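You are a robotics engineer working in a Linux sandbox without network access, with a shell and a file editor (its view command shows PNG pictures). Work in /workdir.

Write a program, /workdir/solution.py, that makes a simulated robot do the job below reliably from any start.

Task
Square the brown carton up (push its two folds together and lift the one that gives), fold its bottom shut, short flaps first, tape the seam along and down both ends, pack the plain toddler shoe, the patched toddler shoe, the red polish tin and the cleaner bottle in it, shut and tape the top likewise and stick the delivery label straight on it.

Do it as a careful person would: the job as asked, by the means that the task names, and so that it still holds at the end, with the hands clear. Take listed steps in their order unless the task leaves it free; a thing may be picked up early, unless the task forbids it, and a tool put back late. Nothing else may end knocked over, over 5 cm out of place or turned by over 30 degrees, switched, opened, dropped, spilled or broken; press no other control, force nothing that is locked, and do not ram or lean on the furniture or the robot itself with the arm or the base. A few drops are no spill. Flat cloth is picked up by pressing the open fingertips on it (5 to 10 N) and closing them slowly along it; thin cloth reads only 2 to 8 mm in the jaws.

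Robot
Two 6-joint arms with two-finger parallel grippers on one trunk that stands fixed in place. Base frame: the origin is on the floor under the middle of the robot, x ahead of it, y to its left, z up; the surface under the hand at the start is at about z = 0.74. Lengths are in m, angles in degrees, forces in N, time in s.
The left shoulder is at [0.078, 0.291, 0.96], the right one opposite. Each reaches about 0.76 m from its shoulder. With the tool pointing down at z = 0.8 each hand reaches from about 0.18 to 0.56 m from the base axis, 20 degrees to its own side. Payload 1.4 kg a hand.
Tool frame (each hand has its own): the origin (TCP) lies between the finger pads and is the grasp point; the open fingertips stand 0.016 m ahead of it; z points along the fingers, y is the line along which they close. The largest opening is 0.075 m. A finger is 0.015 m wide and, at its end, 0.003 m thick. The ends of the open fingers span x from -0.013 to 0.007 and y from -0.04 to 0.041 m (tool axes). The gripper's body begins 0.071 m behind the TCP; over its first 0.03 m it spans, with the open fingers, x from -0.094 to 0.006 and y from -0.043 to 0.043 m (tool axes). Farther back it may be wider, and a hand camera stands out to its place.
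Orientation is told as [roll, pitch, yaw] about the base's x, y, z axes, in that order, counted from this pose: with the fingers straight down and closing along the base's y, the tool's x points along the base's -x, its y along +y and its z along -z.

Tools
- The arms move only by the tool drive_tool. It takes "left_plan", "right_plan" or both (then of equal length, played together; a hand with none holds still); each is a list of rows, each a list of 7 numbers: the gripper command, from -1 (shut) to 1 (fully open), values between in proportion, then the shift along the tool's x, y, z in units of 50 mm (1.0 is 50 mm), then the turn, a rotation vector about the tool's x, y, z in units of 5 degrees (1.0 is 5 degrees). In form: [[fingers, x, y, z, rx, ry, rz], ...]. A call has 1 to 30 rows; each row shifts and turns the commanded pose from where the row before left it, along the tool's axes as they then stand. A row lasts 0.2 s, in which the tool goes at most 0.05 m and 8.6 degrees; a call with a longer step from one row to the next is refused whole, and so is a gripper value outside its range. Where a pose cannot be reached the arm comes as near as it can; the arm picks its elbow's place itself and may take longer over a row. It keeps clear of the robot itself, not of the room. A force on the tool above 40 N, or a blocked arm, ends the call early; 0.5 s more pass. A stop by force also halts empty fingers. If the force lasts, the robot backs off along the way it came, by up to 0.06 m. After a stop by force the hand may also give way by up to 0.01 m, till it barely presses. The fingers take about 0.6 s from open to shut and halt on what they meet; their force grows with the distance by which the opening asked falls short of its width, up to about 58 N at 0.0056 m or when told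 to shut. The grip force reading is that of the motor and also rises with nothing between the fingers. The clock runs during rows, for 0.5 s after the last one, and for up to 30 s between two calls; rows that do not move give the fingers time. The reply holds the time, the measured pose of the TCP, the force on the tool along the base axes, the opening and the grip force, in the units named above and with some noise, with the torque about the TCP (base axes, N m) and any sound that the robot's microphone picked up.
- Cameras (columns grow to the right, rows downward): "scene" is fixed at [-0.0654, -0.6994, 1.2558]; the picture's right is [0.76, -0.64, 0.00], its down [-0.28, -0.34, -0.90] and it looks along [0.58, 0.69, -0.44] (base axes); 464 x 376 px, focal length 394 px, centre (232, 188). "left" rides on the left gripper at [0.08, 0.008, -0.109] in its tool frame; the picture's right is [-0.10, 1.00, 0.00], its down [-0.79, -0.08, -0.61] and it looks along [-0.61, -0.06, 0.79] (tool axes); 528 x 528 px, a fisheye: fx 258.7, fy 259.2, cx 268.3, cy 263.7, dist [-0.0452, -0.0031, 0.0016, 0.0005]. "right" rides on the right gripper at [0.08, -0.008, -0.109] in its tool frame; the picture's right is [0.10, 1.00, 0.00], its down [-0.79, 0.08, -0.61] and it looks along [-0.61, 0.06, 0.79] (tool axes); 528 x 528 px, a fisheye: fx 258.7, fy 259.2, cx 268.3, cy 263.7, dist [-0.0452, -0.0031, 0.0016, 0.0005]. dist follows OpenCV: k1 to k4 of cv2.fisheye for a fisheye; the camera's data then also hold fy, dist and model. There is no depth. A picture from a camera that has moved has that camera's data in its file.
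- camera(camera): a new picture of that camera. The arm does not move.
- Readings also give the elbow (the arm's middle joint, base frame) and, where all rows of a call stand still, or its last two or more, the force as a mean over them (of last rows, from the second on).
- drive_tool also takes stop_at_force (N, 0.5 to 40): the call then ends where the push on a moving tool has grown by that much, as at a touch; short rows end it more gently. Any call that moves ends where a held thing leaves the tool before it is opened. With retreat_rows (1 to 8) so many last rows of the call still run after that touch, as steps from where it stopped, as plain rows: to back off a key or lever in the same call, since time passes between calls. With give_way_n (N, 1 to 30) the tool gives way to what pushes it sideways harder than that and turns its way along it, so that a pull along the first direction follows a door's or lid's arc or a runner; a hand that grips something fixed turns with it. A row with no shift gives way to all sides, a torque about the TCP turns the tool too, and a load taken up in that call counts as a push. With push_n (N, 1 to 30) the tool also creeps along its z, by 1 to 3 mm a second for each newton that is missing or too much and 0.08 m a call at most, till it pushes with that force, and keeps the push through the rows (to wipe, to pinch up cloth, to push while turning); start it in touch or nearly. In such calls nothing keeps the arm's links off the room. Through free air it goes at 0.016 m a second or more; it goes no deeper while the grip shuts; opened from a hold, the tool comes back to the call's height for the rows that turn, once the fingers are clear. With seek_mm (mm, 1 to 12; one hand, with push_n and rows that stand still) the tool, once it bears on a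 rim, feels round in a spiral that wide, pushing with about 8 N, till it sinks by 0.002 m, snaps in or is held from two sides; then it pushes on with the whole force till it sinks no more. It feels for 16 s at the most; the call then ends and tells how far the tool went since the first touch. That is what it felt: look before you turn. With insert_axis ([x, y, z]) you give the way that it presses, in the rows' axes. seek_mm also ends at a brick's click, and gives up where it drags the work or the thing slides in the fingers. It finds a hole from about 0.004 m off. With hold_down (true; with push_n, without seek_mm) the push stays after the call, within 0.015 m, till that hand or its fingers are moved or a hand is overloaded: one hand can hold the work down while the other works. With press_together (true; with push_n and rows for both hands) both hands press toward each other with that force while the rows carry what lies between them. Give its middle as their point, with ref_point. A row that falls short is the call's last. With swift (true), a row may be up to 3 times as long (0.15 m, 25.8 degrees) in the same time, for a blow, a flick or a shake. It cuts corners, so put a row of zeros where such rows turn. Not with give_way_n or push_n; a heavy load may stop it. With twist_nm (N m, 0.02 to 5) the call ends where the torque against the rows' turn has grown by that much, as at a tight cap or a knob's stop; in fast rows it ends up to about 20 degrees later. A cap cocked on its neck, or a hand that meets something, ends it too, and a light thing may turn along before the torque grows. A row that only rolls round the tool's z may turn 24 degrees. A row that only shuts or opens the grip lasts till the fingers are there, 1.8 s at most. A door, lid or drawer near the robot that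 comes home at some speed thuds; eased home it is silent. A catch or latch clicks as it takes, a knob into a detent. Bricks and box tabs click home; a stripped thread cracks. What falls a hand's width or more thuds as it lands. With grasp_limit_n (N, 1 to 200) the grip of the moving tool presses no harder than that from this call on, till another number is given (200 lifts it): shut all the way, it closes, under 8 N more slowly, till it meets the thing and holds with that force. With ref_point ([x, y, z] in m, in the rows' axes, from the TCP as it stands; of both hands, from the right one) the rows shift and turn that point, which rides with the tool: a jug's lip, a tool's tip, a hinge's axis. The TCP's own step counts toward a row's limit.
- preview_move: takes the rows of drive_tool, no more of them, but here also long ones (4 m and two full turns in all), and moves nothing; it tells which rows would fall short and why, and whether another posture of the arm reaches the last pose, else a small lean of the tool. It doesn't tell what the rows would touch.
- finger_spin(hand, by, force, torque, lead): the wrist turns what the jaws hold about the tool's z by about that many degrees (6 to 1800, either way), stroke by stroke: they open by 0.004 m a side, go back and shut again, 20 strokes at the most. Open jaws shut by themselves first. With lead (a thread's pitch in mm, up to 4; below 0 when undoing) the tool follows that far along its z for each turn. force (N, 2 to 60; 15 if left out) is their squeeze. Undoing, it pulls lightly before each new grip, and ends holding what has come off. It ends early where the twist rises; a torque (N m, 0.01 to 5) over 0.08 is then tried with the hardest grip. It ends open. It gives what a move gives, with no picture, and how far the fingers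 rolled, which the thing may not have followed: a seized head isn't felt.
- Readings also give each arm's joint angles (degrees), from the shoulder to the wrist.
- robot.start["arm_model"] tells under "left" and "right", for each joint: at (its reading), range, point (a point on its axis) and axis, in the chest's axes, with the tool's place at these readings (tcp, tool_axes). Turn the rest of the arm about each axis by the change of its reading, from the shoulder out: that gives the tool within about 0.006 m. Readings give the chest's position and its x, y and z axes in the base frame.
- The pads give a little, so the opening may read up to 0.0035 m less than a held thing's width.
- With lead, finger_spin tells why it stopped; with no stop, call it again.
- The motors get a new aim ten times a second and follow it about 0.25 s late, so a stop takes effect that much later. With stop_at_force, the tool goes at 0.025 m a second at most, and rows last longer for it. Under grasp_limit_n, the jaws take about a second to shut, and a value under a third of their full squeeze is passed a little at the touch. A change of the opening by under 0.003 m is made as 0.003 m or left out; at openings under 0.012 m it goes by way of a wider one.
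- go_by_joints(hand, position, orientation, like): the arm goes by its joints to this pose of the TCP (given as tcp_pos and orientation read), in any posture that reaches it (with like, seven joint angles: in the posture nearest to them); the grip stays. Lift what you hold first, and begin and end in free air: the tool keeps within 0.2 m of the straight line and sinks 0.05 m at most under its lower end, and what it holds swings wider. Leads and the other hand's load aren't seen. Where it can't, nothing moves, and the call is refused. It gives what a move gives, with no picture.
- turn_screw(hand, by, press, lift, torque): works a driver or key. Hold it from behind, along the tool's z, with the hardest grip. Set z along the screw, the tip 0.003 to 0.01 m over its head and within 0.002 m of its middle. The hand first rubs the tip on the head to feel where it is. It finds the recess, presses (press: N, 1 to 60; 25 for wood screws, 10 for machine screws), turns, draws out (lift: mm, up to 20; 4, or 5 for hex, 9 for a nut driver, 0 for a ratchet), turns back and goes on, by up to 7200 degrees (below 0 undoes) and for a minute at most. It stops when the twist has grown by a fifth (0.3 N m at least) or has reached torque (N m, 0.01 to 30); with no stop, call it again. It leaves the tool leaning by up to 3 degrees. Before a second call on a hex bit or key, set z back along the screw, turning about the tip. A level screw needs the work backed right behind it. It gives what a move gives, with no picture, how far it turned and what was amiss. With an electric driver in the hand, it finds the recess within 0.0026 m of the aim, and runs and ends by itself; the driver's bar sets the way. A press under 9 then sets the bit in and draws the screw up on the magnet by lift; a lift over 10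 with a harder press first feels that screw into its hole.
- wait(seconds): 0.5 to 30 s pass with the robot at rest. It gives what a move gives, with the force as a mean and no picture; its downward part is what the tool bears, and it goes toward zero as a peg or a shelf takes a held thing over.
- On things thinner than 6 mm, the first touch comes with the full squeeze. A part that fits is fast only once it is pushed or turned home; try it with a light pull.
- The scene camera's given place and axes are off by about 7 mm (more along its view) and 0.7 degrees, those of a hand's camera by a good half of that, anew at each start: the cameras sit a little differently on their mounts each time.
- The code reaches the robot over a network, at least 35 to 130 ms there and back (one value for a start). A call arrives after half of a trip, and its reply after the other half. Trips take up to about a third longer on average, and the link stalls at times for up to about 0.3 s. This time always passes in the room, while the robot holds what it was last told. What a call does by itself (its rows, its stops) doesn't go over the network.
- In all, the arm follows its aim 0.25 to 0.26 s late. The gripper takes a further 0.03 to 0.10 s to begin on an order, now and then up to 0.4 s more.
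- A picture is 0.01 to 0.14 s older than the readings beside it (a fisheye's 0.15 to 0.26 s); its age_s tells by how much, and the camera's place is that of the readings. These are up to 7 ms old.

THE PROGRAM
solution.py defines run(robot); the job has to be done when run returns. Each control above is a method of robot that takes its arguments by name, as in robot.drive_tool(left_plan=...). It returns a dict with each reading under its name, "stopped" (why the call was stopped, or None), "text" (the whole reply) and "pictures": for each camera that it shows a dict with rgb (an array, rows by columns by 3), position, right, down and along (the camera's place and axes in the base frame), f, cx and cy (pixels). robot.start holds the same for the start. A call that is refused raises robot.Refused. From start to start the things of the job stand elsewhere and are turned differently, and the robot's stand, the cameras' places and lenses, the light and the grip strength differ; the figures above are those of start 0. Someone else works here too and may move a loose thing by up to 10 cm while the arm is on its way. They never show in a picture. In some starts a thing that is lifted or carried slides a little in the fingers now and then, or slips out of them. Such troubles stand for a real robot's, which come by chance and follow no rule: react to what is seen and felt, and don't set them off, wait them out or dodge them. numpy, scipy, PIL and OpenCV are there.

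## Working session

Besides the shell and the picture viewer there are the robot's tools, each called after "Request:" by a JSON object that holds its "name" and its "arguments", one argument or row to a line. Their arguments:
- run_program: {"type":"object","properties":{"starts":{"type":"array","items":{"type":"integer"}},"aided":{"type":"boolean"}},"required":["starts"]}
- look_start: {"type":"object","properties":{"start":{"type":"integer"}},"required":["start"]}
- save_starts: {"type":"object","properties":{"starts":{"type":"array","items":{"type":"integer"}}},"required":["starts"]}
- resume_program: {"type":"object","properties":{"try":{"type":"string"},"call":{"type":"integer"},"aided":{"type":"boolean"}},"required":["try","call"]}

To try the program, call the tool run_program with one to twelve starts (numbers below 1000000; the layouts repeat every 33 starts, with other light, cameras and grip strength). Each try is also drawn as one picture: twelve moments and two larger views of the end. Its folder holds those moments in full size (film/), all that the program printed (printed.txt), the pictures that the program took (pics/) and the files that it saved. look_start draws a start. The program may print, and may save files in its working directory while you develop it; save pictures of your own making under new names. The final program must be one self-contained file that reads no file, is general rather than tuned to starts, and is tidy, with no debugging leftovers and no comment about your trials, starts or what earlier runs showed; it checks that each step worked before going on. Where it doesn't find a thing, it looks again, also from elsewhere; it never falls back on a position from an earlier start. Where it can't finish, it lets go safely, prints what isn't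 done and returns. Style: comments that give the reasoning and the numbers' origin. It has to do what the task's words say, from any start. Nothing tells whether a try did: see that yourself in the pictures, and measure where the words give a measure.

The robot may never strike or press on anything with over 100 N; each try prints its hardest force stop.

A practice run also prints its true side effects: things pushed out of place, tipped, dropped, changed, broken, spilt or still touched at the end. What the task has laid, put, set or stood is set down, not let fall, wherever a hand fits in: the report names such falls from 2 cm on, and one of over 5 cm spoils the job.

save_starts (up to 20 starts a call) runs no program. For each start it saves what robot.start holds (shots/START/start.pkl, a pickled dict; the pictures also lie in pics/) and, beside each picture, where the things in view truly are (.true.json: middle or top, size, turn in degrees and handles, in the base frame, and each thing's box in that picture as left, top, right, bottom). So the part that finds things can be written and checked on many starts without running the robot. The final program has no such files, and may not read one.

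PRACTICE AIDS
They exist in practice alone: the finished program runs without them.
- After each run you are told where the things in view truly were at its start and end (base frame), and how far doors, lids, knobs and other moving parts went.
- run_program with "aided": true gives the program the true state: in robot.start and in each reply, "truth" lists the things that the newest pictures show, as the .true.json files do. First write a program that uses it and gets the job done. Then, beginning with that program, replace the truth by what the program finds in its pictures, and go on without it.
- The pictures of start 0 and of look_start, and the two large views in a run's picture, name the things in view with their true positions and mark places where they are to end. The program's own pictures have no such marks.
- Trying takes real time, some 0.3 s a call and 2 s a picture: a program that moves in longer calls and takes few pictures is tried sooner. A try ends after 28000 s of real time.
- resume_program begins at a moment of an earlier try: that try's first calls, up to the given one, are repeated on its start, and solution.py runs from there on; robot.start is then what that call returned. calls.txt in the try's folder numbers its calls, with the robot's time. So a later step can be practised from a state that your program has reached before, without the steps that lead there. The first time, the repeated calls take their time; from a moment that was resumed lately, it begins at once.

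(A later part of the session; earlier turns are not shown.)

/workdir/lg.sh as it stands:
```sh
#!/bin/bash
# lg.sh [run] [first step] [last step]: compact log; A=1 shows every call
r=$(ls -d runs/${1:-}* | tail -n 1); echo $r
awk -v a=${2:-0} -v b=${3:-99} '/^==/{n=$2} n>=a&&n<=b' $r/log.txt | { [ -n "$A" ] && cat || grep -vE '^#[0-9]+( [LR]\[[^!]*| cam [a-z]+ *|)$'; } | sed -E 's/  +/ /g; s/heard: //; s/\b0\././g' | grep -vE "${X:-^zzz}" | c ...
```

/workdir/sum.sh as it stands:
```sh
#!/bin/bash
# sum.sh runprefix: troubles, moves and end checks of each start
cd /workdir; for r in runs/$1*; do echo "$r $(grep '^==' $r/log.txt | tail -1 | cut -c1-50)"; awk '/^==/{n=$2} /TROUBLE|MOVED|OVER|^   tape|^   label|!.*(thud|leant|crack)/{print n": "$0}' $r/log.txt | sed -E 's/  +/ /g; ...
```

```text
start 1094: the program ran to its end; ended at 1344 s after 732 calls; force stops 0; side effects: none; picture: runs/126_start1094/film.png
truly, at the start (base frame, m): brown carton middle [0.316, -0.095, 0.742], turned -75.0 degrees; plain toddler shoe middle [0.241, 0.279, 0.761], turned 169.0 degrees; brown carton inside top [0.268, -0.108, 0.828], turned -75.0 degrees; patched toddler shoe middle [0.339, 0.152, 0.761], turned -87.0 degrees; red polish tin middle [0.491, 0.035, 0.752], turned 109.0 degrees; cleaner bottle middle [0.351, 0.262, 0.784], turned -148.0 degrees; delivery label middle [0.508, 0.217, 0.815], turned -92.0 degrees; brown carton left wall middle [0.307, -0.061, 0.749], turned to 2.0 degrees (shut 90.0, open 0.0); brown carton left bottom flap middle [0.215, -0.086, 0.749], turned to 0.0 degrees (shut 90.0, open 0.0); brown carton front bottom flap middle [0.221, -0.121, 0.742], turned to 0.0 degrees (shut 90.0, open 0.0); brown carton left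 top flap middle [0.399, -0.036, 0.749], turned to 0.0 degrees (shut 90.0, open 0.0); brown carton front top flap middle [0.412, -0.069, 0.742], turned to 0.0 degrees (shut 90.0, open 0.0); brown carton back wall middle [0.361, -0.259, 0.752], turned to 178.0 degrees (shut 90.0, open 0.0); brown carton back bottom flap middle [0.266, -0.285, 0.752], turned to 0.0 degrees (shut 90.0, open 0.0); label feeder middle [0.534, 0.216, 0.777], turned -92.0 degrees; brown carton right wall middle [0.37, -0.293, 0.745], turned to 2.0 degrees (shut 90.0, open 0.0)
truly, at the end (base frame, m): brown carton middle [0.5, -0.052, 0.797], turned -49.0 degrees; delivery label middle [0.397, -0.135, 0.855], turned -140.0 degrees; brown carton back top flap middle [0.398, -0.133, 0.853], turned to 90.2 degrees (shut 90.0, open 0.0); brown carton right top flap middle [0.486, -0.165, 0.848], turned to 91.5 degrees (shut 90.0, open 0.0); brown carton back wall middle [0.366, -0.162, 0.797], turned to 88.0 degrees (shut 90.0, open 0.0); brown carton right wall middle [0.513, -0.198, 0.797], turned to 92.0 degrees (shut 90.0, open 0.0); brown carton front top flap middle [0.468, -0.08, 0.853], turned to 90.2 degrees (shut 90.0, open 0.0); label feeder middle [0.534, 0.216, 0.777], turned -92.0 degrees; red tape gun middle [0.45, -0.506, 0.769], turned -2.0 degrees
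truly, parts that move: brown carton left wall turns from 90 (shut) to 0 (open) degrees: 2 at the start, 2 to 135 on the way, 92 at the end; brown carton left bottom flap turns from 90 (shut) to 0 (open) degrees: 0 at the start, 0 to 151.9 on the way, 89.9 at the end; brown carton front bottom flap turns from 90 (shut) to 0 (open) degrees: 0 at the start, -2.1 to 90.3 on the way, 90.2 at the end; brown carton left top flap turns from 90 (shut) to 0 (open) degrees: 0 at the start, 0 to 145.3 on the way, 90 at the end; brown carton front top flap turns from 90 (shut) to 0 (open) degrees: 0 at the start, -11.4 to 90.3 on the way, 90.2 at the end; brown carton back wall turns from 90 (shut) to 0 (open) degrees: 178 at the start, 45 to 178 on the way, 88 at the end; brown carton back bottom flap turns from 90 (shut) to 0 (open) degrees: 0 at the start, -9.8 to 90.3 on the way, 90 at the end; brown carton right wall turns from 90 (shut) to 0 (open) degrees: 2 at the start, 2 to 135 on the way, 92 at the end
Trying to pack the patched shoe: a move was stopped: stopped in row 4 (left hand): the held thing left the tool; the commanded pose is now the measured one

start 1026: the program ran to its end; ended at 1377 s after 743 calls; force stops 0; side effects: none; picture: runs/126_start1026/film.png
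truly, at the start (base frame, m): brown carton middle [0.362, -0.032, 0.742], turned -62.0 degrees; plain toddler shoe middle [0.4, 0.362, 0.761], turned 168.0 degrees; brown carton inside top [0.318, -0.054, 0.828], turned -62.0 degrees; patched toddler shoe middle [0.335, 0.174, 0.761], turned -91.0 degrees; red polish tin middle [0.54, 0.156, 0.752], turned -107.0 degrees; cleaner bottle middle [0.636, 0.057, 0.784], turned 96.0 degrees; delivery label middle [0.498, 0.285, 0.815], turned -96.0 degrees; brown carton left bottom flap middle [0.262, -0.044, 0.749], turned to 0.0 degrees (shut 90.0, open 0.0); brown carton front bottom flap middle [0.275, -0.077, 0.742], turned to 0.0 degrees (shut 90.0, open 0.0); brown carton left wall middle [0.346, 0.0, 0.749], turned to 2.0 degrees (shut 90.0, open 0.0); brown carton left top flap middle [0.43, 0.044, 0.749], turned to 0.0 degrees (shut 90.0, open 0.0); brown carton front top flap middle [0.45, 0.014, 0.742], turned to 0.0 degrees (shut 90.0, open 0.0); brown carton back bottom flap middle [0.353, -0.228, 0.752], turned to 0.0 degrees (shut 90.0, open 0.0); brown carton back wall middle [0.441, -0.182, 0.752], turned to 178.0 degrees (shut 90.0, open 0.0); label feeder middle [0.523, 0.282, 0.777], turned -96.0 degrees; brown carton right bottom flap middle [0.373, -0.257, 0.745], turned to -0.0 degrees (shut 90.0, open 0.0)
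truly, at the end (base frame, m): brown carton middle [0.488, -0.062, 0.797], turned -49.0 degrees; delivery label middle [0.387, -0.144, 0.855], turned -139.0 degrees; brown carton back top flap middle [0.386, -0.143, 0.853], turned to 90.2 degrees (shut 90.0, open 0.0); brown carton right top flap middle [0.474, -0.175, 0.848], turned to 91.4 degrees (shut 90.0, open 0.0); brown carton back wall middle [0.353, -0.171, 0.797], turned to 87.9 degrees (shut 90.0, open 0.0); label feeder middle [0.523, 0.282, 0.777], turned -96.0 degrees; brown carton front top flap middle [0.456, -0.09, 0.853], turned to 90.2 degrees (shut 90.0, open 0.0); brown carton right wall middle [0.501, -0.208, 0.797], turned to 92.1 degrees (shut 90.0, open 0.0)
truly, parts that move: brown carton left bottom flap turns from 90 (shut) to 0 (open) degrees: 0 at the start, 0 to 159.3 on the way, 89.9 at the end; brown carton front bottom flap turns from 90 (shut) to 0 (open) degrees: 0 at the start, -2.2 to 90.3 on the way, 90 at the end; brown carton left wall turns from 90 (shut) to 0 (open) degrees: 2 at the start, 2 to 135 on the way, 92.1 at the end; brown carton left top flap turns from 90 (shut) to 0 (open) degrees: 0 at the start, 0 to 144.8 on the way, 90 at the end; brown carton front top flap turns from 90 (shut) to 0 (open) degrees: 0 at the start, -10.4 to 90.3 on the way, 90.2 at the end; brown carton back bottom flap turns from 90 (shut) to 0 (open) degrees: 0 at the start, -10 to 90.3 on the way, 90 at the end; brown carton back wall turns from 90 (shut) to 0 (open) degrees: 178 at the start, 45 to 178 on the way, 87.9 at the end; brown carton right bottom flap turns from 90 (shut) to 0 (open) degrees: -0 at the start, -0 to 143.7 on the way, 89.8 at the end
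Trying to pack the plain shoe: a move was stopped: stopped in row 4 (right hand): the held thing left the tool; the commanded pose is now the measured one
Trying to pack the tin: a move was stopped: stopped in row 9 (left hand): the held thing left the tool; the commanded pose is now the measured one

start 1085: the program ran to its end; ended at 1266 s after 674 calls; force stops 0; side effects: none; picture: runs/126_start1085/film.png
truly, at the start (base frame, m): brown carton middle [0.483, -0.136, 0.742], turned -74.0 degrees; plain toddler shoe middle [0.384, 0.288, 0.761], turned 82.0 degrees; brown carton inside top [0.435, -0.15, 0.828], turned -74.0 degrees; patched toddler shoe middle [0.37, 0.109, 0.761], turned -95.0 degrees; red polish tin middle [0.512, 0.077, 0.752], turned -62.0 degrees; cleaner bottle middle [0.688, 0.015, 0.784], turned -162.0 degrees; delivery label middle [0.557, 0.272, 0.815], turned -96.0 degrees; brown carton left bottom flap middle [0.382, -0.128, 0.749], turned to 0.0 degrees (shut 90.0, open 0.0); brown carton front bottom flap middle [0.388, -0.163, 0.742], turned to 0.0 degrees (shut 90.0, open 0.0); brown carton left wall middle [0.473, -0.102, 0.749], turned to 2.0 degrees (shut 90.0, open 0.0); brown carton back bottom flap middle [0.435, -0.326, 0.752], turned to 0.0 degrees (shut 90.0, open 0.0); brown carton left top flap middle [0.565, -0.076, 0.749], turned to 0.0 degrees (shut 90.0, open 0.0); brown carton right bottom flap middle [0.449, -0.359, 0.745], turned to -0.0 degrees (shut 90.0, open 0.0); brown carton back wall middle [0.53, -0.299, 0.752], turned to 178.0 degrees (shut 90.0, open 0.0); brown carton front top flap middle [0.578, -0.108, 0.742], turned to 0.0 degrees (shut 90.0, open 0.0); brown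 carton right wall middle [0.54, -0.333, 0.745], turned to 2.0 degrees (shut 90.0, open 0.0)
truly, at the end (base frame, m): brown carton middle [0.497, -0.055, 0.797], turned -47.0 degrees; delivery label middle [0.398, -0.138, 0.855], turned -135.0 degrees; brown carton back top flap middle [0.397, -0.139, 0.853], turned to 90.2 degrees (shut 90.0, open 0.0); brown carton right top flap middle [0.486, -0.168, 0.848], turned to 91.1 degrees (shut 90.0, open 0.0); brown carton back wall middle [0.366, -0.169, 0.797], turned to 87.9 degrees (shut 90.0, open 0.0); brown carton front top flap middle [0.465, -0.084, 0.853], turned to 90.2 degrees (shut 90.0, open 0.0); brown carton right wall middle [0.515, -0.201, 0.797], turned to 92.1 degrees (shut 90.0, open 0.0)
truly, parts that move: brown carton left bottom flap turns from 90 (shut) to 0 (open) degrees: 0 at the start, 0 to 153.7 on the way, 89.7 at the end; brown carton front bottom flap turns from 90 (shut) to 0 (open) degrees: 0 at the start, -1.9 to 90.3 on the way, 90 at the end; brown carton left wall turns from 90 (shut) to 0 (open) degrees: 2 at the start, 2 to 135 on the way, 92.1 at the end; brown carton back bottom flap turns from 90 (shut) to 0 (open) degrees: 0 at the start, -10 to 90.3 on the way, 90 at the end; brown carton left top flap turns from 90 (shut) to 0 (open) degrees: 0 at the start, 0 to 146 on the way, 90 at the end; brown carton right bottom flap turns from 90 (shut) to 0 (open) degrees: -0 at the start, -0 to 146.3 on the way, 89.7 at the end; brown carton back wall turns from 90 (shut) to 0 (open) degrees: 178 at the start, 45 to 178 on the way, 87.9 at the end; brown carton front top flap turns from 90 (shut) to 0 (open) degrees: 0 at the start, -11.4 to 90.3 on the way, 90.2 at the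 end

start 1068: the program ran to its end; ended at 1347 s after 733 calls; force stops 1, the hardest at 40 N; side effects: none; picture: runs/126_start1068/film.png
truly, at the start (base frame, m): brown carton middle [0.363, -0.176, 0.742], turned -96.0 degrees; plain toddler shoe middle [0.249, 0.17, 0.761], turned 179.0 degrees; brown carton inside top [0.314, -0.171, 0.828], turned -96.0 degrees; patched toddler shoe middle [0.303, 0.008, 0.761], turned 94.0 degrees; red polish tin middle [0.496, -0.017, 0.752], turned 92.0 degrees; cleaner bottle middle [0.345, 0.098, 0.784], turned 117.0 degrees; delivery label middle [0.482, 0.123, 0.815], turned -68.0 degrees; brown carton left bottom flap middle [0.273, -0.131, 0.749], turned to 0.0 degrees (shut 90.0, open 0.0); brown carton front bottom flap middle [0.265, -0.165, 0.742], turned to 0.0 degrees (shut 90.0, open 0.0); brown carton left wall middle [0.367, -0.141, 0.749], turned to 2.0 degrees (shut 90.0, open 0.0); brown carton back bottom flap middle [0.246, -0.334, 0.752], turned to 0.0 degrees (shut 90.0, open 0.0); brown carton back wall middle [0.345, -0.345, 0.752], turned to 178.0 degrees (shut 90.0, open 0.0); brown carton left top flap middle [0.461, -0.151, 0.749], turned to 0.0 degrees (shut 90.0, open 0.0); brown carton front top flap middle [0.461, -0.187, 0.742], turned to 0.0 degrees (shut 90.0, open 0.0); brown carton right bottom flap middle [0.246, -0.369, 0.745], turned to -0.0 degrees (shut 90.0, open 0.0); brown carton right wall middle [0.341, -0.38, 0.745], turned to 2.0 degrees (shut 90.0, open 0.0)
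truly, at the end (base frame, m): brown carton middle [0.507, -0.039, 0.797], turned -45.0 degrees; delivery label middle [0.412, -0.125, 0.855], turned -135.0 degrees; brown carton back top flap middle [0.41, -0.127, 0.853], turned to 90.3 degrees (shut 90.0, open 0.0); brown carton right top flap middle [0.5, -0.153, 0.846], turned to 93.7 degrees (shut 90.0, open 0.0); brown carton back wall middle [0.38, -0.157, 0.797], turned to 87.9 degrees (shut 90.0, open 0.0); brown carton front top flap middle [0.476, -0.07, 0.853], turned to 90.3 degrees (shut 90.0, open 0.0); brown carton right wall middle [0.529, -0.185, 0.797], turned to 92.1 degrees (shut 90.0, open 0.0)
truly, parts that move: brown carton left bottom flap turns from 90 (shut) to 0 (open) degrees: 0 at the start, 0 to 149.2 on the way, 89.9 at the end; brown carton front bottom flap turns from 90 (shut) to 0 (open) degrees: 0 at the start, -2.5 to 90.3 on the way, 90 at the end; brown carton left wall turns from 90 (shut) to 0 (open) degrees: 2 at the start, 2 to 135 on the way, 92.1 at the end; brown carton back bottom flap turns from 90 (shut) to 0 (open) degrees: 0 at the start, -9.7 to 90.3 on the way, 90 at the end; brown carton back wall turns from 90 (shut) to 0 (open) degrees: 178 at the start, 45 to 178 on the way, 87.9 at the end; brown carton left top flap turns from 90 (shut) to 0 (open) degrees: 0 at the start, -0.4 to 144.8 on the way, 90 at the end; brown carton front top flap turns from 90 (shut) to 0 (open) degrees: 0 at the start, -10.7 to 90.4 on the way, 90.3 at the end; brown carton right bottom flap turns from 90 (shut) to 0 (open) degrees: -0 at the start, -0 to 146.9 on the way, 89.7 at the end
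Trying to pack the patched shoe: a move was stopped: stopped in row 1 (left hand): the force on the tool passed its limit at 40 N (the readings are from after the stop); the commanded pose is now the measured one

start 1008: the program ran to its end; ended at 1303 s after 704 calls; force stops 0; side effects: none; picture: runs/126_start1008/film.png
truly, at the start (base frame, m): plain toddler shoe middle [0.353, 0.265, 0.761], turned -72.0 degrees; brown carton inside top [0.356, -0.065, 0.828], turned -109.0 degrees; patched toddler shoe middle [0.306, 0.121, 0.761], turned 101.0 degrees; red polish tin middle [0.634, -0.025, 0.752], turned -35.0 degrees; cleaner bottle middle [0.467, 0.374, 0.784], turned -106.0 degrees; delivery label middle [0.528, 0.2, 0.815], turned -84.0 degrees; brown carton front bottom flap middle [0.31, -0.049, 0.742], turned to 0.0 degrees (shut 90.0, open 0.0); brown carton left bottom flap middle [0.325, -0.017, 0.749], turned to 0.0 degrees (shut 90.0, open 0.0); brown carton back bottom flap middle [0.255, -0.21, 0.752], turned to 0.0 degrees (shut 90.0, open 0.0); brown carton right bottom flap middle [0.247, -0.245, 0.745], turned to -0.0 degrees (shut 90.0, open 0.0); brown carton left wall middle [0.415, -0.048, 0.749], turned to 2.0 degrees (shut 90.0, open 0.0); brown carton back wall middle [0.348, -0.242, 0.752], turned to 178.0 degrees (shut 90.0, open 0.0); brown carton right wall middle [0.337, -0.275, 0.745], turned to 2.0 degrees (shut 90.0, open 0.0); label feeder middle [0.554, 0.203, 0.777], turned -84.0 degrees; brown carton front top flap middle [0.497, -0.113, 0.742], turned to 0.0 degrees (shut 90.0, open 0.0); brown carton left top flap middle [0.505, -0.079, 0.749], turned to 0.0 degrees (shut 90.0, open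 0.0)
truly, at the end (base frame, m): brown carton middle [0.504, -0.052, 0.797], turned -47.0 degrees; delivery label middle [0.403, -0.132, 0.855], turned -138.0 degrees; brown carton back top flap middle [0.404, -0.136, 0.853], turned to 90.2 degrees (shut 90.0, open 0.0); brown carton right top flap middle [0.492, -0.165, 0.848], turned to 91.1 degrees (shut 90.0, open 0.0); brown carton back wall middle [0.372, -0.165, 0.797], turned to 87.9 degrees (shut 90.0, open 0.0); brown carton front top flap middle [0.472, -0.081, 0.853], turned to 90.2 degrees (shut 90.0, open 0.0); brown carton right wall middle [0.52, -0.198, 0.797], turned to 92.1 degrees (shut 90.0, open 0.0); brown carton left top flap middle [0.383, -0.052, 0.849], turned to 90.0 degrees (shut 90.0, open 0.0); label feeder middle [0.554, 0.203, 0.777], turned -84.0 degrees
truly, parts that move: brown carton front bottom flap turns from 90 (shut) to 0 (open) degrees: 0 at the start, -1.9 to 90.3 on the way, 90 at the end; brown carton left bottom flap turns from 90 (shut) to 0 (open) degrees: 0 at the start, 0 to 151.9 on the way, 89.7 at the end; brown carton back bottom flap turns from 90 (shut) to 0 (open) degrees: 0 at the start, -9.9 to 90.3 on the way, 90 at the end; brown carton right bottom flap turns from 90 (shut) to 0 (open) degrees: -0 at the start, -0 to 147.5 on the way, 89.7 at the end; brown carton left wall turns from 90 (shut) to 0 (open) degrees: 2 at the start, 2 to 135 on the way, 92.1 at the end; brown carton back wall turns from 90 (shut) to 0 (open) degrees: 178 at the start, 45 to 178 on the way, 87.9 at the end; brown carton right wall turns from 90 (shut) to 0 (open) degrees: 2 at the start, 2 to 135 on the way, 92.1 at the end; brown carton front top flap turns from 90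 (shut) to 0 (open) degrees: 0 at the start, -10.3 to 90.3 on the way, 90.2 at the end
Trying to put the tape gun back: a move was stopped: stopped in row 8 (right hand): the held thing left the tool; the commanded pose is now the measured one

start 1095: the program ran to its end; ended at 1341 s after 722 calls; force stops 0; side effects: none; picture: runs/126_start1095/film.png
truly, at the start (base frame, m): brown carton middle [0.504, -0.168, 0.742], turned -72.0 degrees; plain toddler shoe middle [0.451, 0.235, 0.761], turned 72.0 degrees; brown carton inside top [0.457, -0.183, 0.828], turned -72.0 degrees; patched toddler shoe middle [0.362, 0.033, 0.761], turned -75.0 degrees; red polish tin middle [0.523, 0.02, 0.752], turned -91.0 degrees; cleaner bottle middle [0.708, -0.068, 0.784], turned 15.0 degrees; delivery label middle [0.665, 0.073, 0.815], turned -100.0 degrees; brown carton left bottom flap middle [0.403, -0.164, 0.749], turned to 0.0 degrees (shut 90.0, open 0.0); brown carton front bottom flap middle [0.41, -0.198, 0.742], turned to 0.0 degrees (shut 90.0, open 0.0); brown carton left wall middle [0.493, -0.135, 0.749], turned to 2.0 degrees (shut 90.0, open 0.0); brown carton left top flap middle [0.584, -0.106, 0.749], turned to 0.0 degrees (shut 90.0, open 0.0); brown carton back bottom flap middle [0.461, -0.36, 0.752], turned to 0.0 degrees (shut 90.0, open 0.0)
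truly, at the end (base frame, m): brown carton middle [0.487, -0.057, 0.797], turned -49.0 degrees; delivery label middle [0.386, -0.137, 0.855], turned -140.0 degrees; brown carton back top flap middle [0.384, -0.137, 0.853], turned to 90.2 degrees (shut 90.0, open 0.0); brown carton right top flap middle [0.472, -0.17, 0.847], turned to 92.2 degrees (shut 90.0, open 0.0); brown carton back wall middle [0.351, -0.166, 0.797], turned to 87.9 degrees (shut 90.0, open 0.0); brown carton right wall middle [0.498, -0.204, 0.797], turned to 92.1 degrees (shut 90.0, open 0.0); brown carton front top flap middle [0.454, -0.086, 0.853], turned to 90.2 degrees (shut 90.0, open 0.0); brown carton left top flap middle [0.367, -0.053, 0.849], turned to 90.0 degrees (shut 90.0, open 0.0)
truly, parts that move: brown carton left bottom flap turns from 90 (shut) to 0 (open) degrees: 0 at the start, 0 to 155.2 on the way, 89.9 at the end; brown carton front bottom flap turns from 90 (shut) to 0 (open) degrees: 0 at the start, -2.1 to 90.3 on the way, 90 at the end; brown carton left wall turns from 90 (shut) to 0 (open) degrees: 2 at the start, 2 to 135 on the way, 92.1 at the end; brown carton left top flap turns from 90 (shut) to 0 (open) degrees: 0 at the start, 0 to 145.8 on the way, 90 at the end; brown carton back bottom flap turns from 90 (shut) to 0 (open) degrees: 0 at the start, -9.9 to 90.3 on the way, 90 at the end; brown carton right bottom flap turns from 90 (shut) to 0 (open) degrees: -0 at the start, -0 to 144.8 on the way, 89.7 at the end; brown carton front top flap turns from 90 (shut) to 0 (open) degrees: 0 at the start, -10.4 to 90.3 on the way, 90.2 at the end; brown carton back wall turns from 90 (shut) to 0 (open) degrees: 178 at the start, 45 to 178 on the way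, 87.9 at the end
Trying to pack the patched shoe: a move was stopped: stopped in row 4 (left hand): the held thing left the tool; the commanded pose is now the measured one

start 1032: the program ran to its end; ended at 1306 s after 680 calls; force stops 0; side effects: none; picture: runs/126_start1032/film.png
truly, at the start (base frame, m): brown carton middle [0.437, -0.041, 0.742], turned -88.0 degrees; plain toddler shoe middle [0.451, 0.336, 0.761], turned -3.0 degrees; brown carton inside top [0.388, -0.042, 0.828], turned -88.0 degrees; patched toddler shoe middle [0.395, 0.17, 0.761], turned -102.0 degrees; red polish tin middle [0.725, 0.22, 0.752], turned 131.0 degrees; cleaner bottle middle [0.557, 0.181, 0.784], turned 89.0 degrees; delivery label middle [0.543, 0.321, 0.815], turned -83.0 degrees; brown carton left bottom flap middle [0.341, -0.008, 0.749], turned to 0.0 degrees (shut 90.0, open 0.0); brown carton front bottom flap middle [0.339, -0.044, 0.742], turned to 0.0 degrees (shut 90.0, open 0.0); brown carton left wall middle [0.436, -0.006, 0.749], turned to 2.0 degrees (shut 90.0, open 0.0); brown carton back bottom flap middle [0.343, -0.213, 0.752], turned to 0.0 degrees (shut 90.0, open 0.0); brown carton right bottom flap middle [0.348, -0.248, 0.745], turned to -0.0 degrees (shut 90.0, open 0.0); brown carton back wall middle [0.442, -0.211, 0.752], turned to 178.0 degrees (shut 90.0, open 0.0); brown carton left top flap middle [0.531, -0.003, 0.749], turned to 0.0 degrees (shut 90.0, open 0.0); brown carton right wall middle [0.443, -0.246, 0.745], turned to 2.0 degrees (shut 90.0, open 0.0); brown carton front top flap middle [0.536, -0.038, 0.742], turned to 0.0 degrees (shut 90.0, open 0.0)
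truly, at the end (base frame, m): brown carton middle [0.501, -0.059, 0.797], turned -48.0 degrees; delivery label middle [0.402, -0.14, 0.855], turned -139.0 degrees; brown carton back top flap middle [0.4, -0.142, 0.853], turned to 90.3 degrees (shut 90.0, open 0.0); brown carton right top flap middle [0.488, -0.173, 0.847], turned to 92.4 degrees (shut 90.0, open 0.0); brown carton back wall middle [0.367, -0.171, 0.797], turned to 88.0 degrees (shut 90.0, open 0.0); brown carton right wall middle [0.515, -0.206, 0.797], turned to 92.0 degrees (shut 90.0, open 0.0); brown carton front top flap middle [0.468, -0.088, 0.853], turned to 90.2 degrees (shut 90.0, open 0.0); label feeder middle [0.569, 0.324, 0.777], turned -83.0 degrees
truly, parts that move: brown carton left bottom flap turns from 90 (shut) to 0 (open) degrees: 0 at the start, 0 to 152.6 on the way, 89.7 at the end; brown carton front bottom flap turns from 90 (shut) to 0 (open) degrees: 0 at the start, -2.6 to 90.3 on the way, 90 at the end; brown carton left wall turns from 90 (shut) to 0 (open) degrees: 2 at the start, 2 to 135 on the way, 92 at the end; brown carton back bottom flap turns from 90 (shut) to 0 (open) degrees: 0 at the start, -10.3 to 90.3 on the way, 90 at the end; brown carton right bottom flap turns from 90 (shut) to 0 (open) degrees: -0 at the start, -0 to 146.2 on the way, 89.7 at the end; brown carton back wall turns from 90 (shut) to 0 (open) degrees: 178 at the start, 45 to 178 on the way, 88 at the end; brown carton left top flap turns from 90 (shut) to 0 (open) degrees: 0 at the start, 0 to 144.3 on the way, 90 at the end; brown carton right wall turns from 90 (shut) to 0 (open) degrees: 2 at the start, 2 to 135 on the way, 92 at the end

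start 1063: the program ran to its end; ended at 1295 s after 679 calls; force stops 0; side effects: none; picture: runs/126_start1063/film.png
truly, at the start (base frame, m): brown carton middle [0.341, -0.132, 0.742], turned -103.0 degrees; plain toddler shoe middle [0.297, 0.27, 0.761], turned -32.0 degrees; brown carton inside top [0.292, -0.121, 0.828], turned -103.0 degrees; patched toddler shoe middle [0.231, 0.091, 0.761], turned 64.0 degrees; red polish tin middle [0.562, 0.112, 0.752], turned 117.0 degrees; cleaner bottle middle [0.456, 0.102, 0.784], turned -172.0 degrees; delivery label middle [0.43, 0.252, 0.815], turned -107.0 degrees; brown carton left bottom flap middle [0.256, -0.077, 0.749], turned to 0.0 degrees (shut 90.0, open 0.0); brown carton front bottom flap middle [0.244, -0.111, 0.742], turned to 0.0 degrees (shut 90.0, open 0.0); brown carton left wall middle [0.349, -0.098, 0.749], turned to 2.0 degrees (shut 90.0, open 0.0); label feeder middle [0.455, 0.245, 0.777], turned -107.0 degrees; brown carton left top flap middle [0.441, -0.119, 0.749], turned to 0.0 degrees (shut 90.0, open 0.0); brown carton back bottom flap middle [0.207, -0.276, 0.752], turned to 0.0 degrees (shut 90.0, open 0.0); brown carton front top flap middle [0.437, -0.154, 0.742], turned to 0.0 degrees (shut 90.0, open 0.0); brown carton back wall middle [0.304, -0.298, 0.752], turned to 178.0 degrees (shut 90.0, open 0.0); brown carton right bottom flap middle [0.203, -0.312, 0.745], turned to -0.0 degrees (shut 90.0, open 0.0)
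truly, at the end (base frame, m): brown carton middle [0.489, -0.057, 0.797], turned -49.0 degrees; delivery label middle [0.388, -0.139, 0.855], turned -136.0 degrees; brown carton back top flap middle [0.386, -0.138, 0.853], turned to 90.2 degrees (shut 90.0, open 0.0); brown carton right top flap middle [0.474, -0.17, 0.849], turned to 90.8 degrees (shut 90.0, open 0.0); label feeder middle [0.455, 0.245, 0.777], turned -107.0 degrees; brown carton back wall middle [0.354, -0.166, 0.797], turned to 87.9 degrees (shut 90.0, open 0.0); brown carton right wall middle [0.501, -0.204, 0.797], turned to 92.1 degrees (shut 90.0, open 0.0); brown carton front top flap middle [0.456, -0.085, 0.853], turned to 90.2 degrees (shut 90.0, open 0.0); red tape gun middle [0.439, -0.491, 0.769], turned 10.0 degrees
truly, parts that move: brown carton left bottom flap turns from 90 (shut) to 0 (open) degrees: 0 at the start, -0.1 to 153.7 on the way, 89.7 at the end; brown carton front bottom flap turns from 90 (shut) to 0 (open) degrees: 0 at the start, -2.2 to 90.3 on the way, 90 at the end; brown carton left wall turns from 90 (shut) to 0 (open) degrees: 2 at the start, 2 to 135 on the way, 92.1 at the end; brown carton left top flap turns from 90 (shut) to 0 (open) degrees: 0 at the start, 0 to 145.3 on the way, 90 at the end; brown carton back bottom flap turns from 90 (shut) to 0 (open) degrees: 0 at the start, -9.7 to 90.3 on the way, 90 at the end; brown carton front top flap turns from 90 (shut) to 0 (open) degrees: 0 at the start, -11.6 to 90.3 on the way, 90.2 at the end; brown carton back wall turns from 90 (shut) to 0 (open) degrees: 178 at the start, 45 to 178 on the way, 87.9 at the end; brown carton right bottom flap turns from 90 (shut) to 0 (open) degrees: -0 at the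 start, -0 to 148 on the way, 89.7 at the end

start 1030: the program ran to its end; ended at 1330 s after 716 calls; force stops 0; side effects: none; picture: runs/126_start1030/film.png
truly, at the start (base frame, m): brown carton middle [0.341, -0.132, 0.742], turned -103.0 degrees; plain toddler shoe middle [0.297, 0.27, 0.761], turned -32.0 degrees; brown carton inside top [0.292, -0.121, 0.828], turned -103.0 degrees; patched toddler shoe middle [0.231, 0.091, 0.761], turned 64.0 degrees; red polish tin middle [0.562, 0.112, 0.752], turned 117.0 degrees; cleaner bottle middle [0.456, 0.102, 0.784], turned -172.0 degrees; delivery label middle [0.43, 0.252, 0.815], turned -107.0 degrees; brown carton left bottom flap middle [0.256, -0.077, 0.749], turned to 0.0 degrees (shut 90.0, open 0.0); brown carton front bottom flap middle [0.244, -0.111, 0.742], turned to 0.0 degrees (shut 90.0, open 0.0); brown carton left wall middle [0.349, -0.098, 0.749], turned to 2.0 degrees (shut 90.0, open 0.0); label feeder middle [0.455, 0.245, 0.777], turned -107.0 degrees; brown carton left top flap middle [0.441, -0.119, 0.749], turned to 0.0 degrees (shut 90.0, open 0.0); brown carton back bottom flap middle [0.207, -0.276, 0.752], turned to 0.0 degrees (shut 90.0, open 0.0); brown carton front top flap middle [0.437, -0.154, 0.742], turned to 0.0 degrees (shut 90.0, open 0.0); brown carton back wall middle [0.304, -0.298, 0.752], turned to 178.0 degrees (shut 90.0, open 0.0); brown carton right bottom flap middle [0.203, -0.312, 0.745], turned to -0.0 degrees (shut 90.0, open 0.0)
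truly, at the end (base frame, m): delivery label middle [0.384, -0.138, 0.855], turned -139.0 degrees; brown carton back top flap middle [0.384, -0.139, 0.853], turned to 90.2 degrees (shut 90.0, open 0.0); brown carton right top flap middle [0.471, -0.172, 0.848], turned to 91.5 degrees (shut 90.0, open 0.0); label feeder middle [0.455, 0.245, 0.777], turned -107.0 degrees; brown carton back wall middle [0.351, -0.167, 0.797], turned to 87.9 degrees (shut 90.0, open 0.0); brown carton right wall middle [0.498, -0.206, 0.797], turned to 92.1 degrees (shut 90.0, open 0.0); brown carton front top flap middle [0.454, -0.087, 0.853], turned to 90.2 degrees (shut 90.0, open 0.0); red tape gun middle [0.446, -0.49, 0.769], turned 9.0 degrees
truly, parts that move: brown carton left bottom flap turns from 90 (shut) to 0 (open) degrees: 0 at the start, 0 to 152.9 on the way, 89.9 at the end; brown carton front bottom flap turns from 90 (shut) to 0 (open) degrees: 0 at the start, -1.9 to 90.3 on the way, 90.2 at the end; brown carton left wall turns from 90 (shut) to 0 (open) degrees: 2 at the start, 2 to 135 on the way, 92.1 at the end; brown carton left top flap turns from 90 (shut) to 0 (open) degrees: 0 at the start, 0 to 145.7 on the way, 90 at the end; brown carton back bottom flap turns from 90 (shut) to 0 (open) degrees: 0 at the start, -10.2 to 90.3 on the way, 90 at the end; brown carton front top flap turns from 90 (shut) to 0 (open) degrees: 0 at the start, -9.9 to 90.3 on the way, 90.2 at the end; brown carton back wall turns from 90 (shut) to 0 (open) degrees: 178 at the start, 45 to 178 on the way, 87.9 at the end; brown carton right bottom flap turns from 90 (shut) to 0 (open) degrees: -0 at the start, -0 to 145.4 on the way, 89.8 at the end
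Trying to pack the tin: a move was stopped: stopped in row 4 (right hand): the held thing left the tool; the commanded pose is now the measured one
```

```bash
cd /workdir; ./sum.sh 126 | grep -v "tape 4 11 {'rip': 17, 'snap': 1} True\|26: label" | cut -c1-200; ./lg.sh 126_start112 0 2 | cut -c1-170; ./lg.sh 126_start112 14 17 | cut -c1-170 | head -70
```

```text
runs/126_start1008 == 28 take the hands away  call 703 t1300 cpu62
27: TROUBLE a move was stopped: stopped in row 8 (right hand): the held thing left the tool | _play < move < travel < set_down < carry < put_gun_back
runs/126_start1026 == 28 take the hands away  call 742 t1374 cpu53
14: TROUBLE a move was stopped: stopped in row 4 (right hand): the held thing left the tool | _play < move < take < pack
16: TROUBLE a move was stopped: stopped in row 9 (left hand): the held thing left the tool | _play < move < travel < set_down < carry < pack
runs/126_start1030 == 28 take the hands away  call 715 t1327 cpu50
16: TROUBLE a move was stopped: stopped in row 4 (right hand): the held thing left the tool | _play < move < travel < pack
runs/126_start1032 == 28 take the hands away  call 679 t1304 cpu49
runs/126_start1047 == 28 take the hands away  call 698 t1286 cpu50
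runs/126_start1063 == 28 take the hands away  call 678 t1292 cpu51
runs/126_start1065 == 28 take the hands away  call 717 t1332 cpu48
15: TROUBLE a move was stopped: stopped in row 4 (right hand): the held thing left the tool | _play < move < take < pack
runs/126_start1068 == 28 take the hands away  call 732 t1345 cpu52
15: TROUBLE a move was stopped: stopped in row 1 (left hand): the force on the tool passed its limit at 40 N (the readings are from after the stop) | _play < move < take 
23: tape 4 11 {'rip': 18, 'snap': 1} True 
runs/126_start1085 == 28 take the hands away  call 673 t1264 cpu50
runs/126_start1094 == 28 take the hands away  call 731 t1342 cpu54
15: TROUBLE a move was stopped: stopped in row 4 (left hand): the held thing left the tool | _play < move < take < carry < pack
runs/126_start1095 == 28 take the hands away  call 721 t1338 cpu48
15: TROUBLE a move was stopped: stopped in row 4 (left hand): the held thing left the tool | _play < move < take < carry < pack
runs/126_start112 == 28 take the hands away  call 671 t1134 cpu54
2: TROUBLE a move was stopped: stopped in row 25 (left hand): the held thing left the tool | _play < move < travel < set_down < carry < put_goods_aside
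14: TROUBLE a move was stopped: stopped in row 5 (left hand): the held thing left the tool | _play < move < travel < set_down < carry < pack
14: #432 !heard: thud !stopped in row 7 (right hand): the held thing left the tool
14: TROUBLE a move was stopped: stopped in row 7 (right hand): the held thing left the tool | _play < move < travel < pack
17: TROUBLE no way is found to carry the bottle | best < choose < take < carry < pack
17: TROUBLE no way is found to reach the bottle | best < pack
17: TROUBLE no way is found to reach the bottle | best < pack
17: TROUBLE no way is found to reach the bottle | best < pack
17: TROUBLE no way is found to reach the bottle | best < pack
17: TROUBLE no way is found to reach the bottle | best < pack
runs/126_start112
== 0 look round call 0 t0 cpu0
calibrate 1373 [222 189 208 237 112 139 167 230 119 161 133 77 116 36 123 120 152 99 106] miss .39 play .68 errors .83
 search gun .405 -.668 31 q0.73 
 search carton .429 -.293 -75 q1.01 
 card .63 -.39 .02
 search label .501 .147 16 q0.93 
 search plain shoe .335 .188 121 q0.53 
 search patched shoe .287 .027 171 q0.48 
 search tin .418 -.012 0 q0.84 
 search bottle .496 .038 0 q0.99 
 clutter [ .39 -.84] [.09 .06]
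 clutter [ .69 -.83] [.1 .16]
 clutter [ .75 -.65] [.04 .04]
 clutter [.81 .19] [.28 .13]
 edge .165 ends [-.88 .38]
== 1 put the tape gun aside call 59 t77 cpu22
 best reach the left fold 0 1
 best reach the left fold 0 1
 search gun .405 -.670 32 q0.70 
 best carry the gun 1
 search gun .406 -.669 32 q0.62 
== 2 put the goods aside call 76 t123 cpu22
 search patched shoe .287 .025 174 q0.55 
 best carry the patched shoe 1
 search patched shoe .287 .026 172 q0.54 
 search tin .417 -.014 0 q0.87 
 best carry the tin 1
 search tin .418 -.012 0 q0.88 
 search bottle .496 .039 0 q0.80 
 best carry the bottle 1
 search bottle .496 .039 0 q0.84 
#124 L[510,286,828] F[-1,0,0] o28 e[-2,0,1] !stopped in row 25 (left hand): the held thing left the tool; the commanded pose is now the measured one
TROUBLE a move was stopped: stopped in row 25 (left hand): the held thing left the tool; the commanded pose is now the measured one | _play < move < travel < set_down < c
== 2 put the goods aside call 133 t228 cpu26
 search bottle .630 .183 280 q0.56 [1. . .]
runs/126_start112
== 14 pack the plain shoe call 360 t693 cpu39
 best reach the plain shoe left 2.0
 search plain shoe .337 .187 119 q0.61 
 best carry the plain shoe 1
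 search plain shoe .336 .187 121 q0.64 
#373 L[431,110,908] F[3,-2,-1] o0 e[34,181,89] !stopped in row 5 (left hand): the held thing left the tool; the commanded pose is now the measured one
TROUBLE a move was stopped: stopped in row 5 (left hand): the held thing left the tool; the commanded pose is now the measured one | _play < move < travel < set_down < ca
 carton .377 -.292 96 shear -2 q0.96
== 14 pack the plain shoe call 389 t730 cpu40
 search plain shoe .412 .135 115 q0.55 
 best reach the plain shoe left 2.0
 search plain shoe .413 .129 114 q0.73 
 best carry the plain shoe 1
 search plain shoe .412 .126 116 q0.68 
 carton .376 -.292 96 shear -2 q0.97
 search plain shoe .383 -.011 64 q0.47 
 best grip the plain shoe 1
 search plain shoe .383 -.008 64 q0.48 
#432 R[457,-93,993] F[0,0,-2] o0 e[53,224,-15] !thud !stopped in row 7 (right hand): the held thing left the tool; the commanded pose is now the measured one
TROUBLE a move was stopped: stopped in row 7 (right hand): the held thing left the tool; the commanded pose is now the measured one | _play < move < travel < pack
 carton .377 -.294 96 shear -2 q0.97
== 14 pack the plain shoe call 447 t810 cpu42
 search plain shoe .472 -.024 61 q0.56 
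 carton .377 -.294 96 shear -2 q0.96
 search plain shoe .472 -.024 62 q0.54 
 best grip the plain shoe .76
 search plain shoe .471 -.021 63 q0.48 
 packed 
 seen plain shoe q0.54
== 15 pack the patched shoe call 478 t862 cpu46
 best reach the patched shoe left 2.0
 search patched shoe .262 .024 -128 q0.51 
 best carry the patched shoe 1
 search patched shoe .257 .026 -130 q0.56 
 carton .378 -.292 96 shear -2 q0.97
 search patched shoe .415 -.060 32 q0.50 
 best grip the patched shoe 1
 search patched shoe .416 -.060 32 q0.47 
#514 R[384,-101,778] F[-1,-1,0] o3 e[0,0,-1] !stops so far: 1, the hardest at 40 N !stopped in row 4 (right hand): the force on the tool passed its limit at 40 N (the rea
#515 R[383,-101,822] F[0,1,-3] o3 e[0,0,-3] !stops so far: 1, the hardest at 40 N
#516 !stops so far: 1, the hardest at 40 N
#517 R[384,-319,1010] F[4,1,0] o3 e[1,0,0] !stops so far: 1, the hardest at 40 N
#518 R[382,-320,1009] F[3,0,1] o3 e[0,0,0] !stops so far: 1, the hardest at 40 N
#519 R[357,-303,802] F[1,0,-1] o3 e[0,-1,2] !stops so far: 1, the hardest at 40 N
#520 R[350,-303,786] F[1,-1,1] o3 e[0,0,1] !stops so far: 1, the hardest at 40 N
#521 R[350,-303,786] F[0,0,2] o20 e[-1,0,1] !stops so far: 1, the hardest at 40 N
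#522 R[383,-319,1010] F[-3,0,-2] o20 e[0,0,0] !stops so far: 1, the hardest at 40 N
 packed 
 seen patched shoe q0.49
== 16 pack the tin call 524 t940 cpu48
 best reach the tin left 2.0
#525 R[365,-353,1176] F[-1,0,-2] o20 e[-1,0,-1] !stops so far: 1, the hardest at 40 N
#526 !stops so far: 1, the hardest at 40 N
#527 L[414,253,828] F[-2,1,2] o22 e[0,0,4] !stops so far: 1, the hardest at 40 N
 search tin .418 .263 -136 q0.88 
 best carry the tin 1
#530 L[414,252,827] F[-1,0,0] o75 e[0,-1,3] !stops so far: 1, the hardest at 40 N
#531 L[413,254,821] F[4,0,-1] o75 e[-1,-1,0] !stops so far: 1, the hardest at 40 N
#532 L[413,255,820] F[2,-1,0] o75 e[-1,-1,0] !stops so far: 1, the hardest at 40 N
 search tin .418 .266 -136 q0.86 
#535 L[414,258,761] F[0,0,1] o75 e[0,0,1] !stops so far: 1, the hardest at 40 N
#536 L[414,258,760] F[-4,0,4] o58 e[0,0,0] !stops so far: 1, the hardest at 40 N
#537 L[413,258,802] F[0,-1,-2] o58 e[-1,0,-3] !stops so far: 1, the hardest at 40 N
#538 L[392,-70,806] F[-6,6,0] o58 e[0,-2,2] !stops so far: 1, the hardest at 40 N
#539 L[389,-67,801] F[7,-7,-2] o58 e[-2,-1,-2] !stops so far: 1, the hardest at 40 N
#540 L[390,-67,777] F[1,-1,2] o58 e[-1,-1,2] !stops so far: 1, the hardest at 40 N
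#541 L[390,-67,765] F[-3,2,2] o58 e[-1,0,2] !stops so far: 1, the hardest at 40 N
#542 L[389,-66,765] F[0,-1,1] o75 e[-1,0,2] !stops so far: 1, the hardest at 40 N
#543 L[389,-65,821] F[-2,0,-1] o75 e[-2,1,-2] !stops so far: 1, the hardest at 40 N
```

```bash
cd /workdir && sed -n 1,59p fin/h_goods.py; sed -n 192,262p fin/h_goods.py
```

```text
def tipped(place, r, corner=FINGERTIP):
    """The hand's pose with axes r that has a corner of its fingertips at a place."""
    return Pose(place - r @ corner, r)


def leaning(direction, lean):
    """Tool axes: fingers down, their ramp facing a direction, then pointing that way by `lean` degrees."""
    return rot_z(direction) @ rot(vec(0, 1, 0), -lean) @ FINGERS_DOWN


def clear_of(pose, by=0.06):
    """Where the hand comes from, and goes back to."""
    return pose.shifted(by * unit(UP - pose.r[:, 2]))


def easiest(options, merit):
    """The first option of full merit (1), else the best one, after its merit; (0, None) if none has any."""
    found = (0.0, None)
    for option in options:
        found = max(found, (merit(option), option), key=lambda f: f[0])
        if found[0] >= 1:
            break
    return found


def best(options, merit, what):
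    most, found = easiest(options, merit)
    if most <= 0:
        raise Trouble(f"no way is found to {what}")
    log("   best", what, found if not isinstance(found, Pose) and len(str(found)) < 60 else "", round(most, 2))
    return found


# How a thing is held: the hand's pose in the thing's frame, the opening to come with, the least and the most
# that the jaws read on it, and their force.
Grip = collections.namedtuple("Grip", "pose opening widths force")
PAD, PAD_TIP = vec(-0.009, 0, 0), vec(-0.003, 0, 0.011)  # the pads' middle, and their end


def shoe_grip(side, ramp, lean):
    """A shoe's sides taper, and it slips from a grip across them. So one finger goes inside and pinches the collar;
    with the hand tilted by 13 degrees, as the collar is, the shoe stays level."""
    tip = vec(-0.043 if ramp == 0 else -0.037, 0.02 * side, 0.02)
    return Grip(tipped(tip, rot(vec(1, 0, 0), 13 * side) @ leaning(ramp, lean)), 0.029, (0.0012, 0.012), 35)


def round_grip(name, direction, lean):
    """Far off, the hand leans so much that its camera nears the table: then it takes the tin with its tips, the bottle by its cap."""
    if name == "tin":
        height, width, point = (0.02, 0.058, PAD) if lean <= 52 else (0.016, 0.058, PAD_TIP)
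    else:
        height, width, point = (0.05 if lean else 0.064, 0.038, PAD) if lean <= 60 else (0.08, 0.024, PAD_TIP)
    return Grip(tipped(height * UP, leaning(direction, lean), point), 0.075, (width - 0.006, width + 0.003), 20)


# The gun is carried with the camera behind it. For taping the camera has to be on the nose's side, and the grip
# near the gun's weight, 4.5 N.
    """How the right hand packs a thing: its grips, its way down in the carton's frame, and the opening that frees it.

    The floor is 228 by 158 mm. The shoes lie along the long walls, the tin at their heels, and the bottle stands
    in the lane between them. The hand is tilted toward the robot so that the wrist's motor clears the far flap.
    """
    def way(r, *steps):
        return [tipped(vec(s, f, z), rot(vec(1, 0, 0), -tilt) @ r) for s, f, z, tilt in steps]

    directions = sorted(range(-180, 180, 15), key=lambda d: abs(d - 20))
    if name == "plain shoe":
        return [shoe_grip(-1, 0, 0)], way(leaning(0, 0), (-0.025, -0.03, 0.255, 24), (-0.005, -0.045, 0.13, 27),
                                          (-0.005, -0.058, 0.05, 27), (-0.005, -0.0645, 0.039, 27)), 0.016
    if name == "patched shoe":
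        return [shoe_grip(-1, 0, 0)], way(leaning(0, 0), (-0.025, -0.005, 0.255, 10), (-0.005, 0.008, 0.13, 7),
                                          (-0.005, 0.02, 0.045, 3), (-0.005, 0.026, 0.03, 2)), 0.02
    if name == "tin":
        return [round_grip(name, d, 35) for d in directions], way(leaning(180, 35), (-0.068, 0, 0.24, 10), (-0.068, -0.002, 0.08, 10),
                                                                  (-0.072, -0.004, 0.03, 10), (-0.078, -0.004, 0.017, 10)), 0.068
    return [round_grip(name, d, 0) for d in directions], way(leaning(180, 0), (0.004, -0.01, 0.275, 14), (0.004, 0, 0.13, 4),
                                                             (0.004, 0, 0.07, 0), (0.004, 0, 0.057, 0)), 0.052


def seen_in_carton(scene, name, at, pictures):
    """Whether the pictures show a thing about there, on the carton's floor. Its shade takes off some colour."""
    def model(x):
        return placed_looks(THINGS[name].looks, level(*x).shifted(0.008 * UP))

    x, agrees = fit(pictures, model, (*at.p[:2], heading(at.r[:, 0])), (0.008, 0.008, 8), scene.on_table, halvings=2)
    keep("packed " + name, pictures, at, x)  # dev
    log("   seen", name, "q%.2f" % agrees)
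    return agrees > THINGS[name].sure / 2


def pack(scene, name):
    """The left hand can't reach into the carton, nor the right one to the goods: the table between them is the relay."""
    rig, (grips, way, opening) = scene.rig, lowering(name)
    lies = scene.at(name)

    def ease(at):
        return max(grip_ease(scene, "right", name, at, grip) for grip in grips[:7])

    if np.all(abs(scene.carton.frame().local(lies.p)[:2]) < (LONG, SHORT)):  # it has slipped from the fingers over the carton
        if seen_in_carton(scene, name, lies, list(itertools.islice(scene.views("right", lies.p, 0.33, 85), 2))):
            return scene.remove(name)
        scene.dropped.add(name)
    if ease(scene.known(name, "right")) < 0.6 or not scene.upright(name):
        turns = (0, -15, 15, -30, 30, 45) if "shoe" in name else (0,)
        relays = (at for at in places_near(scene.spot(*RELAY), 0.06, 0.02, turns) if fits(scene, name, at, 0.02) and ease(at) > 0.8)
        relays = list(itertools.islice(relays, 60))
        hand = best(HANDS, lambda h: carry_plan(scene, h, name, scene.at(name), relays)[0] / 0.5, f"reach the {name}")
        rig.park(OTHER[hand])
        carry(scene, hand, name, relays)
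    rig.park("left")
    box = scene.locate_carton("right").frame()
    grip = take(scene, "right", name, lambda at: best(grips, lambda g: grip_ease(scene, "right", name, at, g), f"grip the {name}"))
    way = [box @ pose for pose in way]
    rig.travel("right", way[0], speed=0.15)
    rig.settle("right")
    check_grip(rig, "right", name, grip)
    rig.move(speed=0.06, right=way[1:-1])
    with contextlib.suppress(Trouble):  # it may come to rest a little early
        rig.move(speed=0.03, rest=1, right=way[-1])
    release(scene, "right", opening)
    lies = way[-1] @ grip.pose.inverse()
    scene.places[name] = vec(*lies.p[:2], heading(lies.r[:, 0]))
    rig.move(speed=0.08, right=[way[-1].shifted(-0.025 * way[-1].r[:, 2]), way[1], way[0]])
    log("   packed", peek(name, box))
    if not seen_in_carton(scene, name, lies, [scene.look("right")]):
        raise Trouble(f"the {name} is not to be seen in the carton")
```

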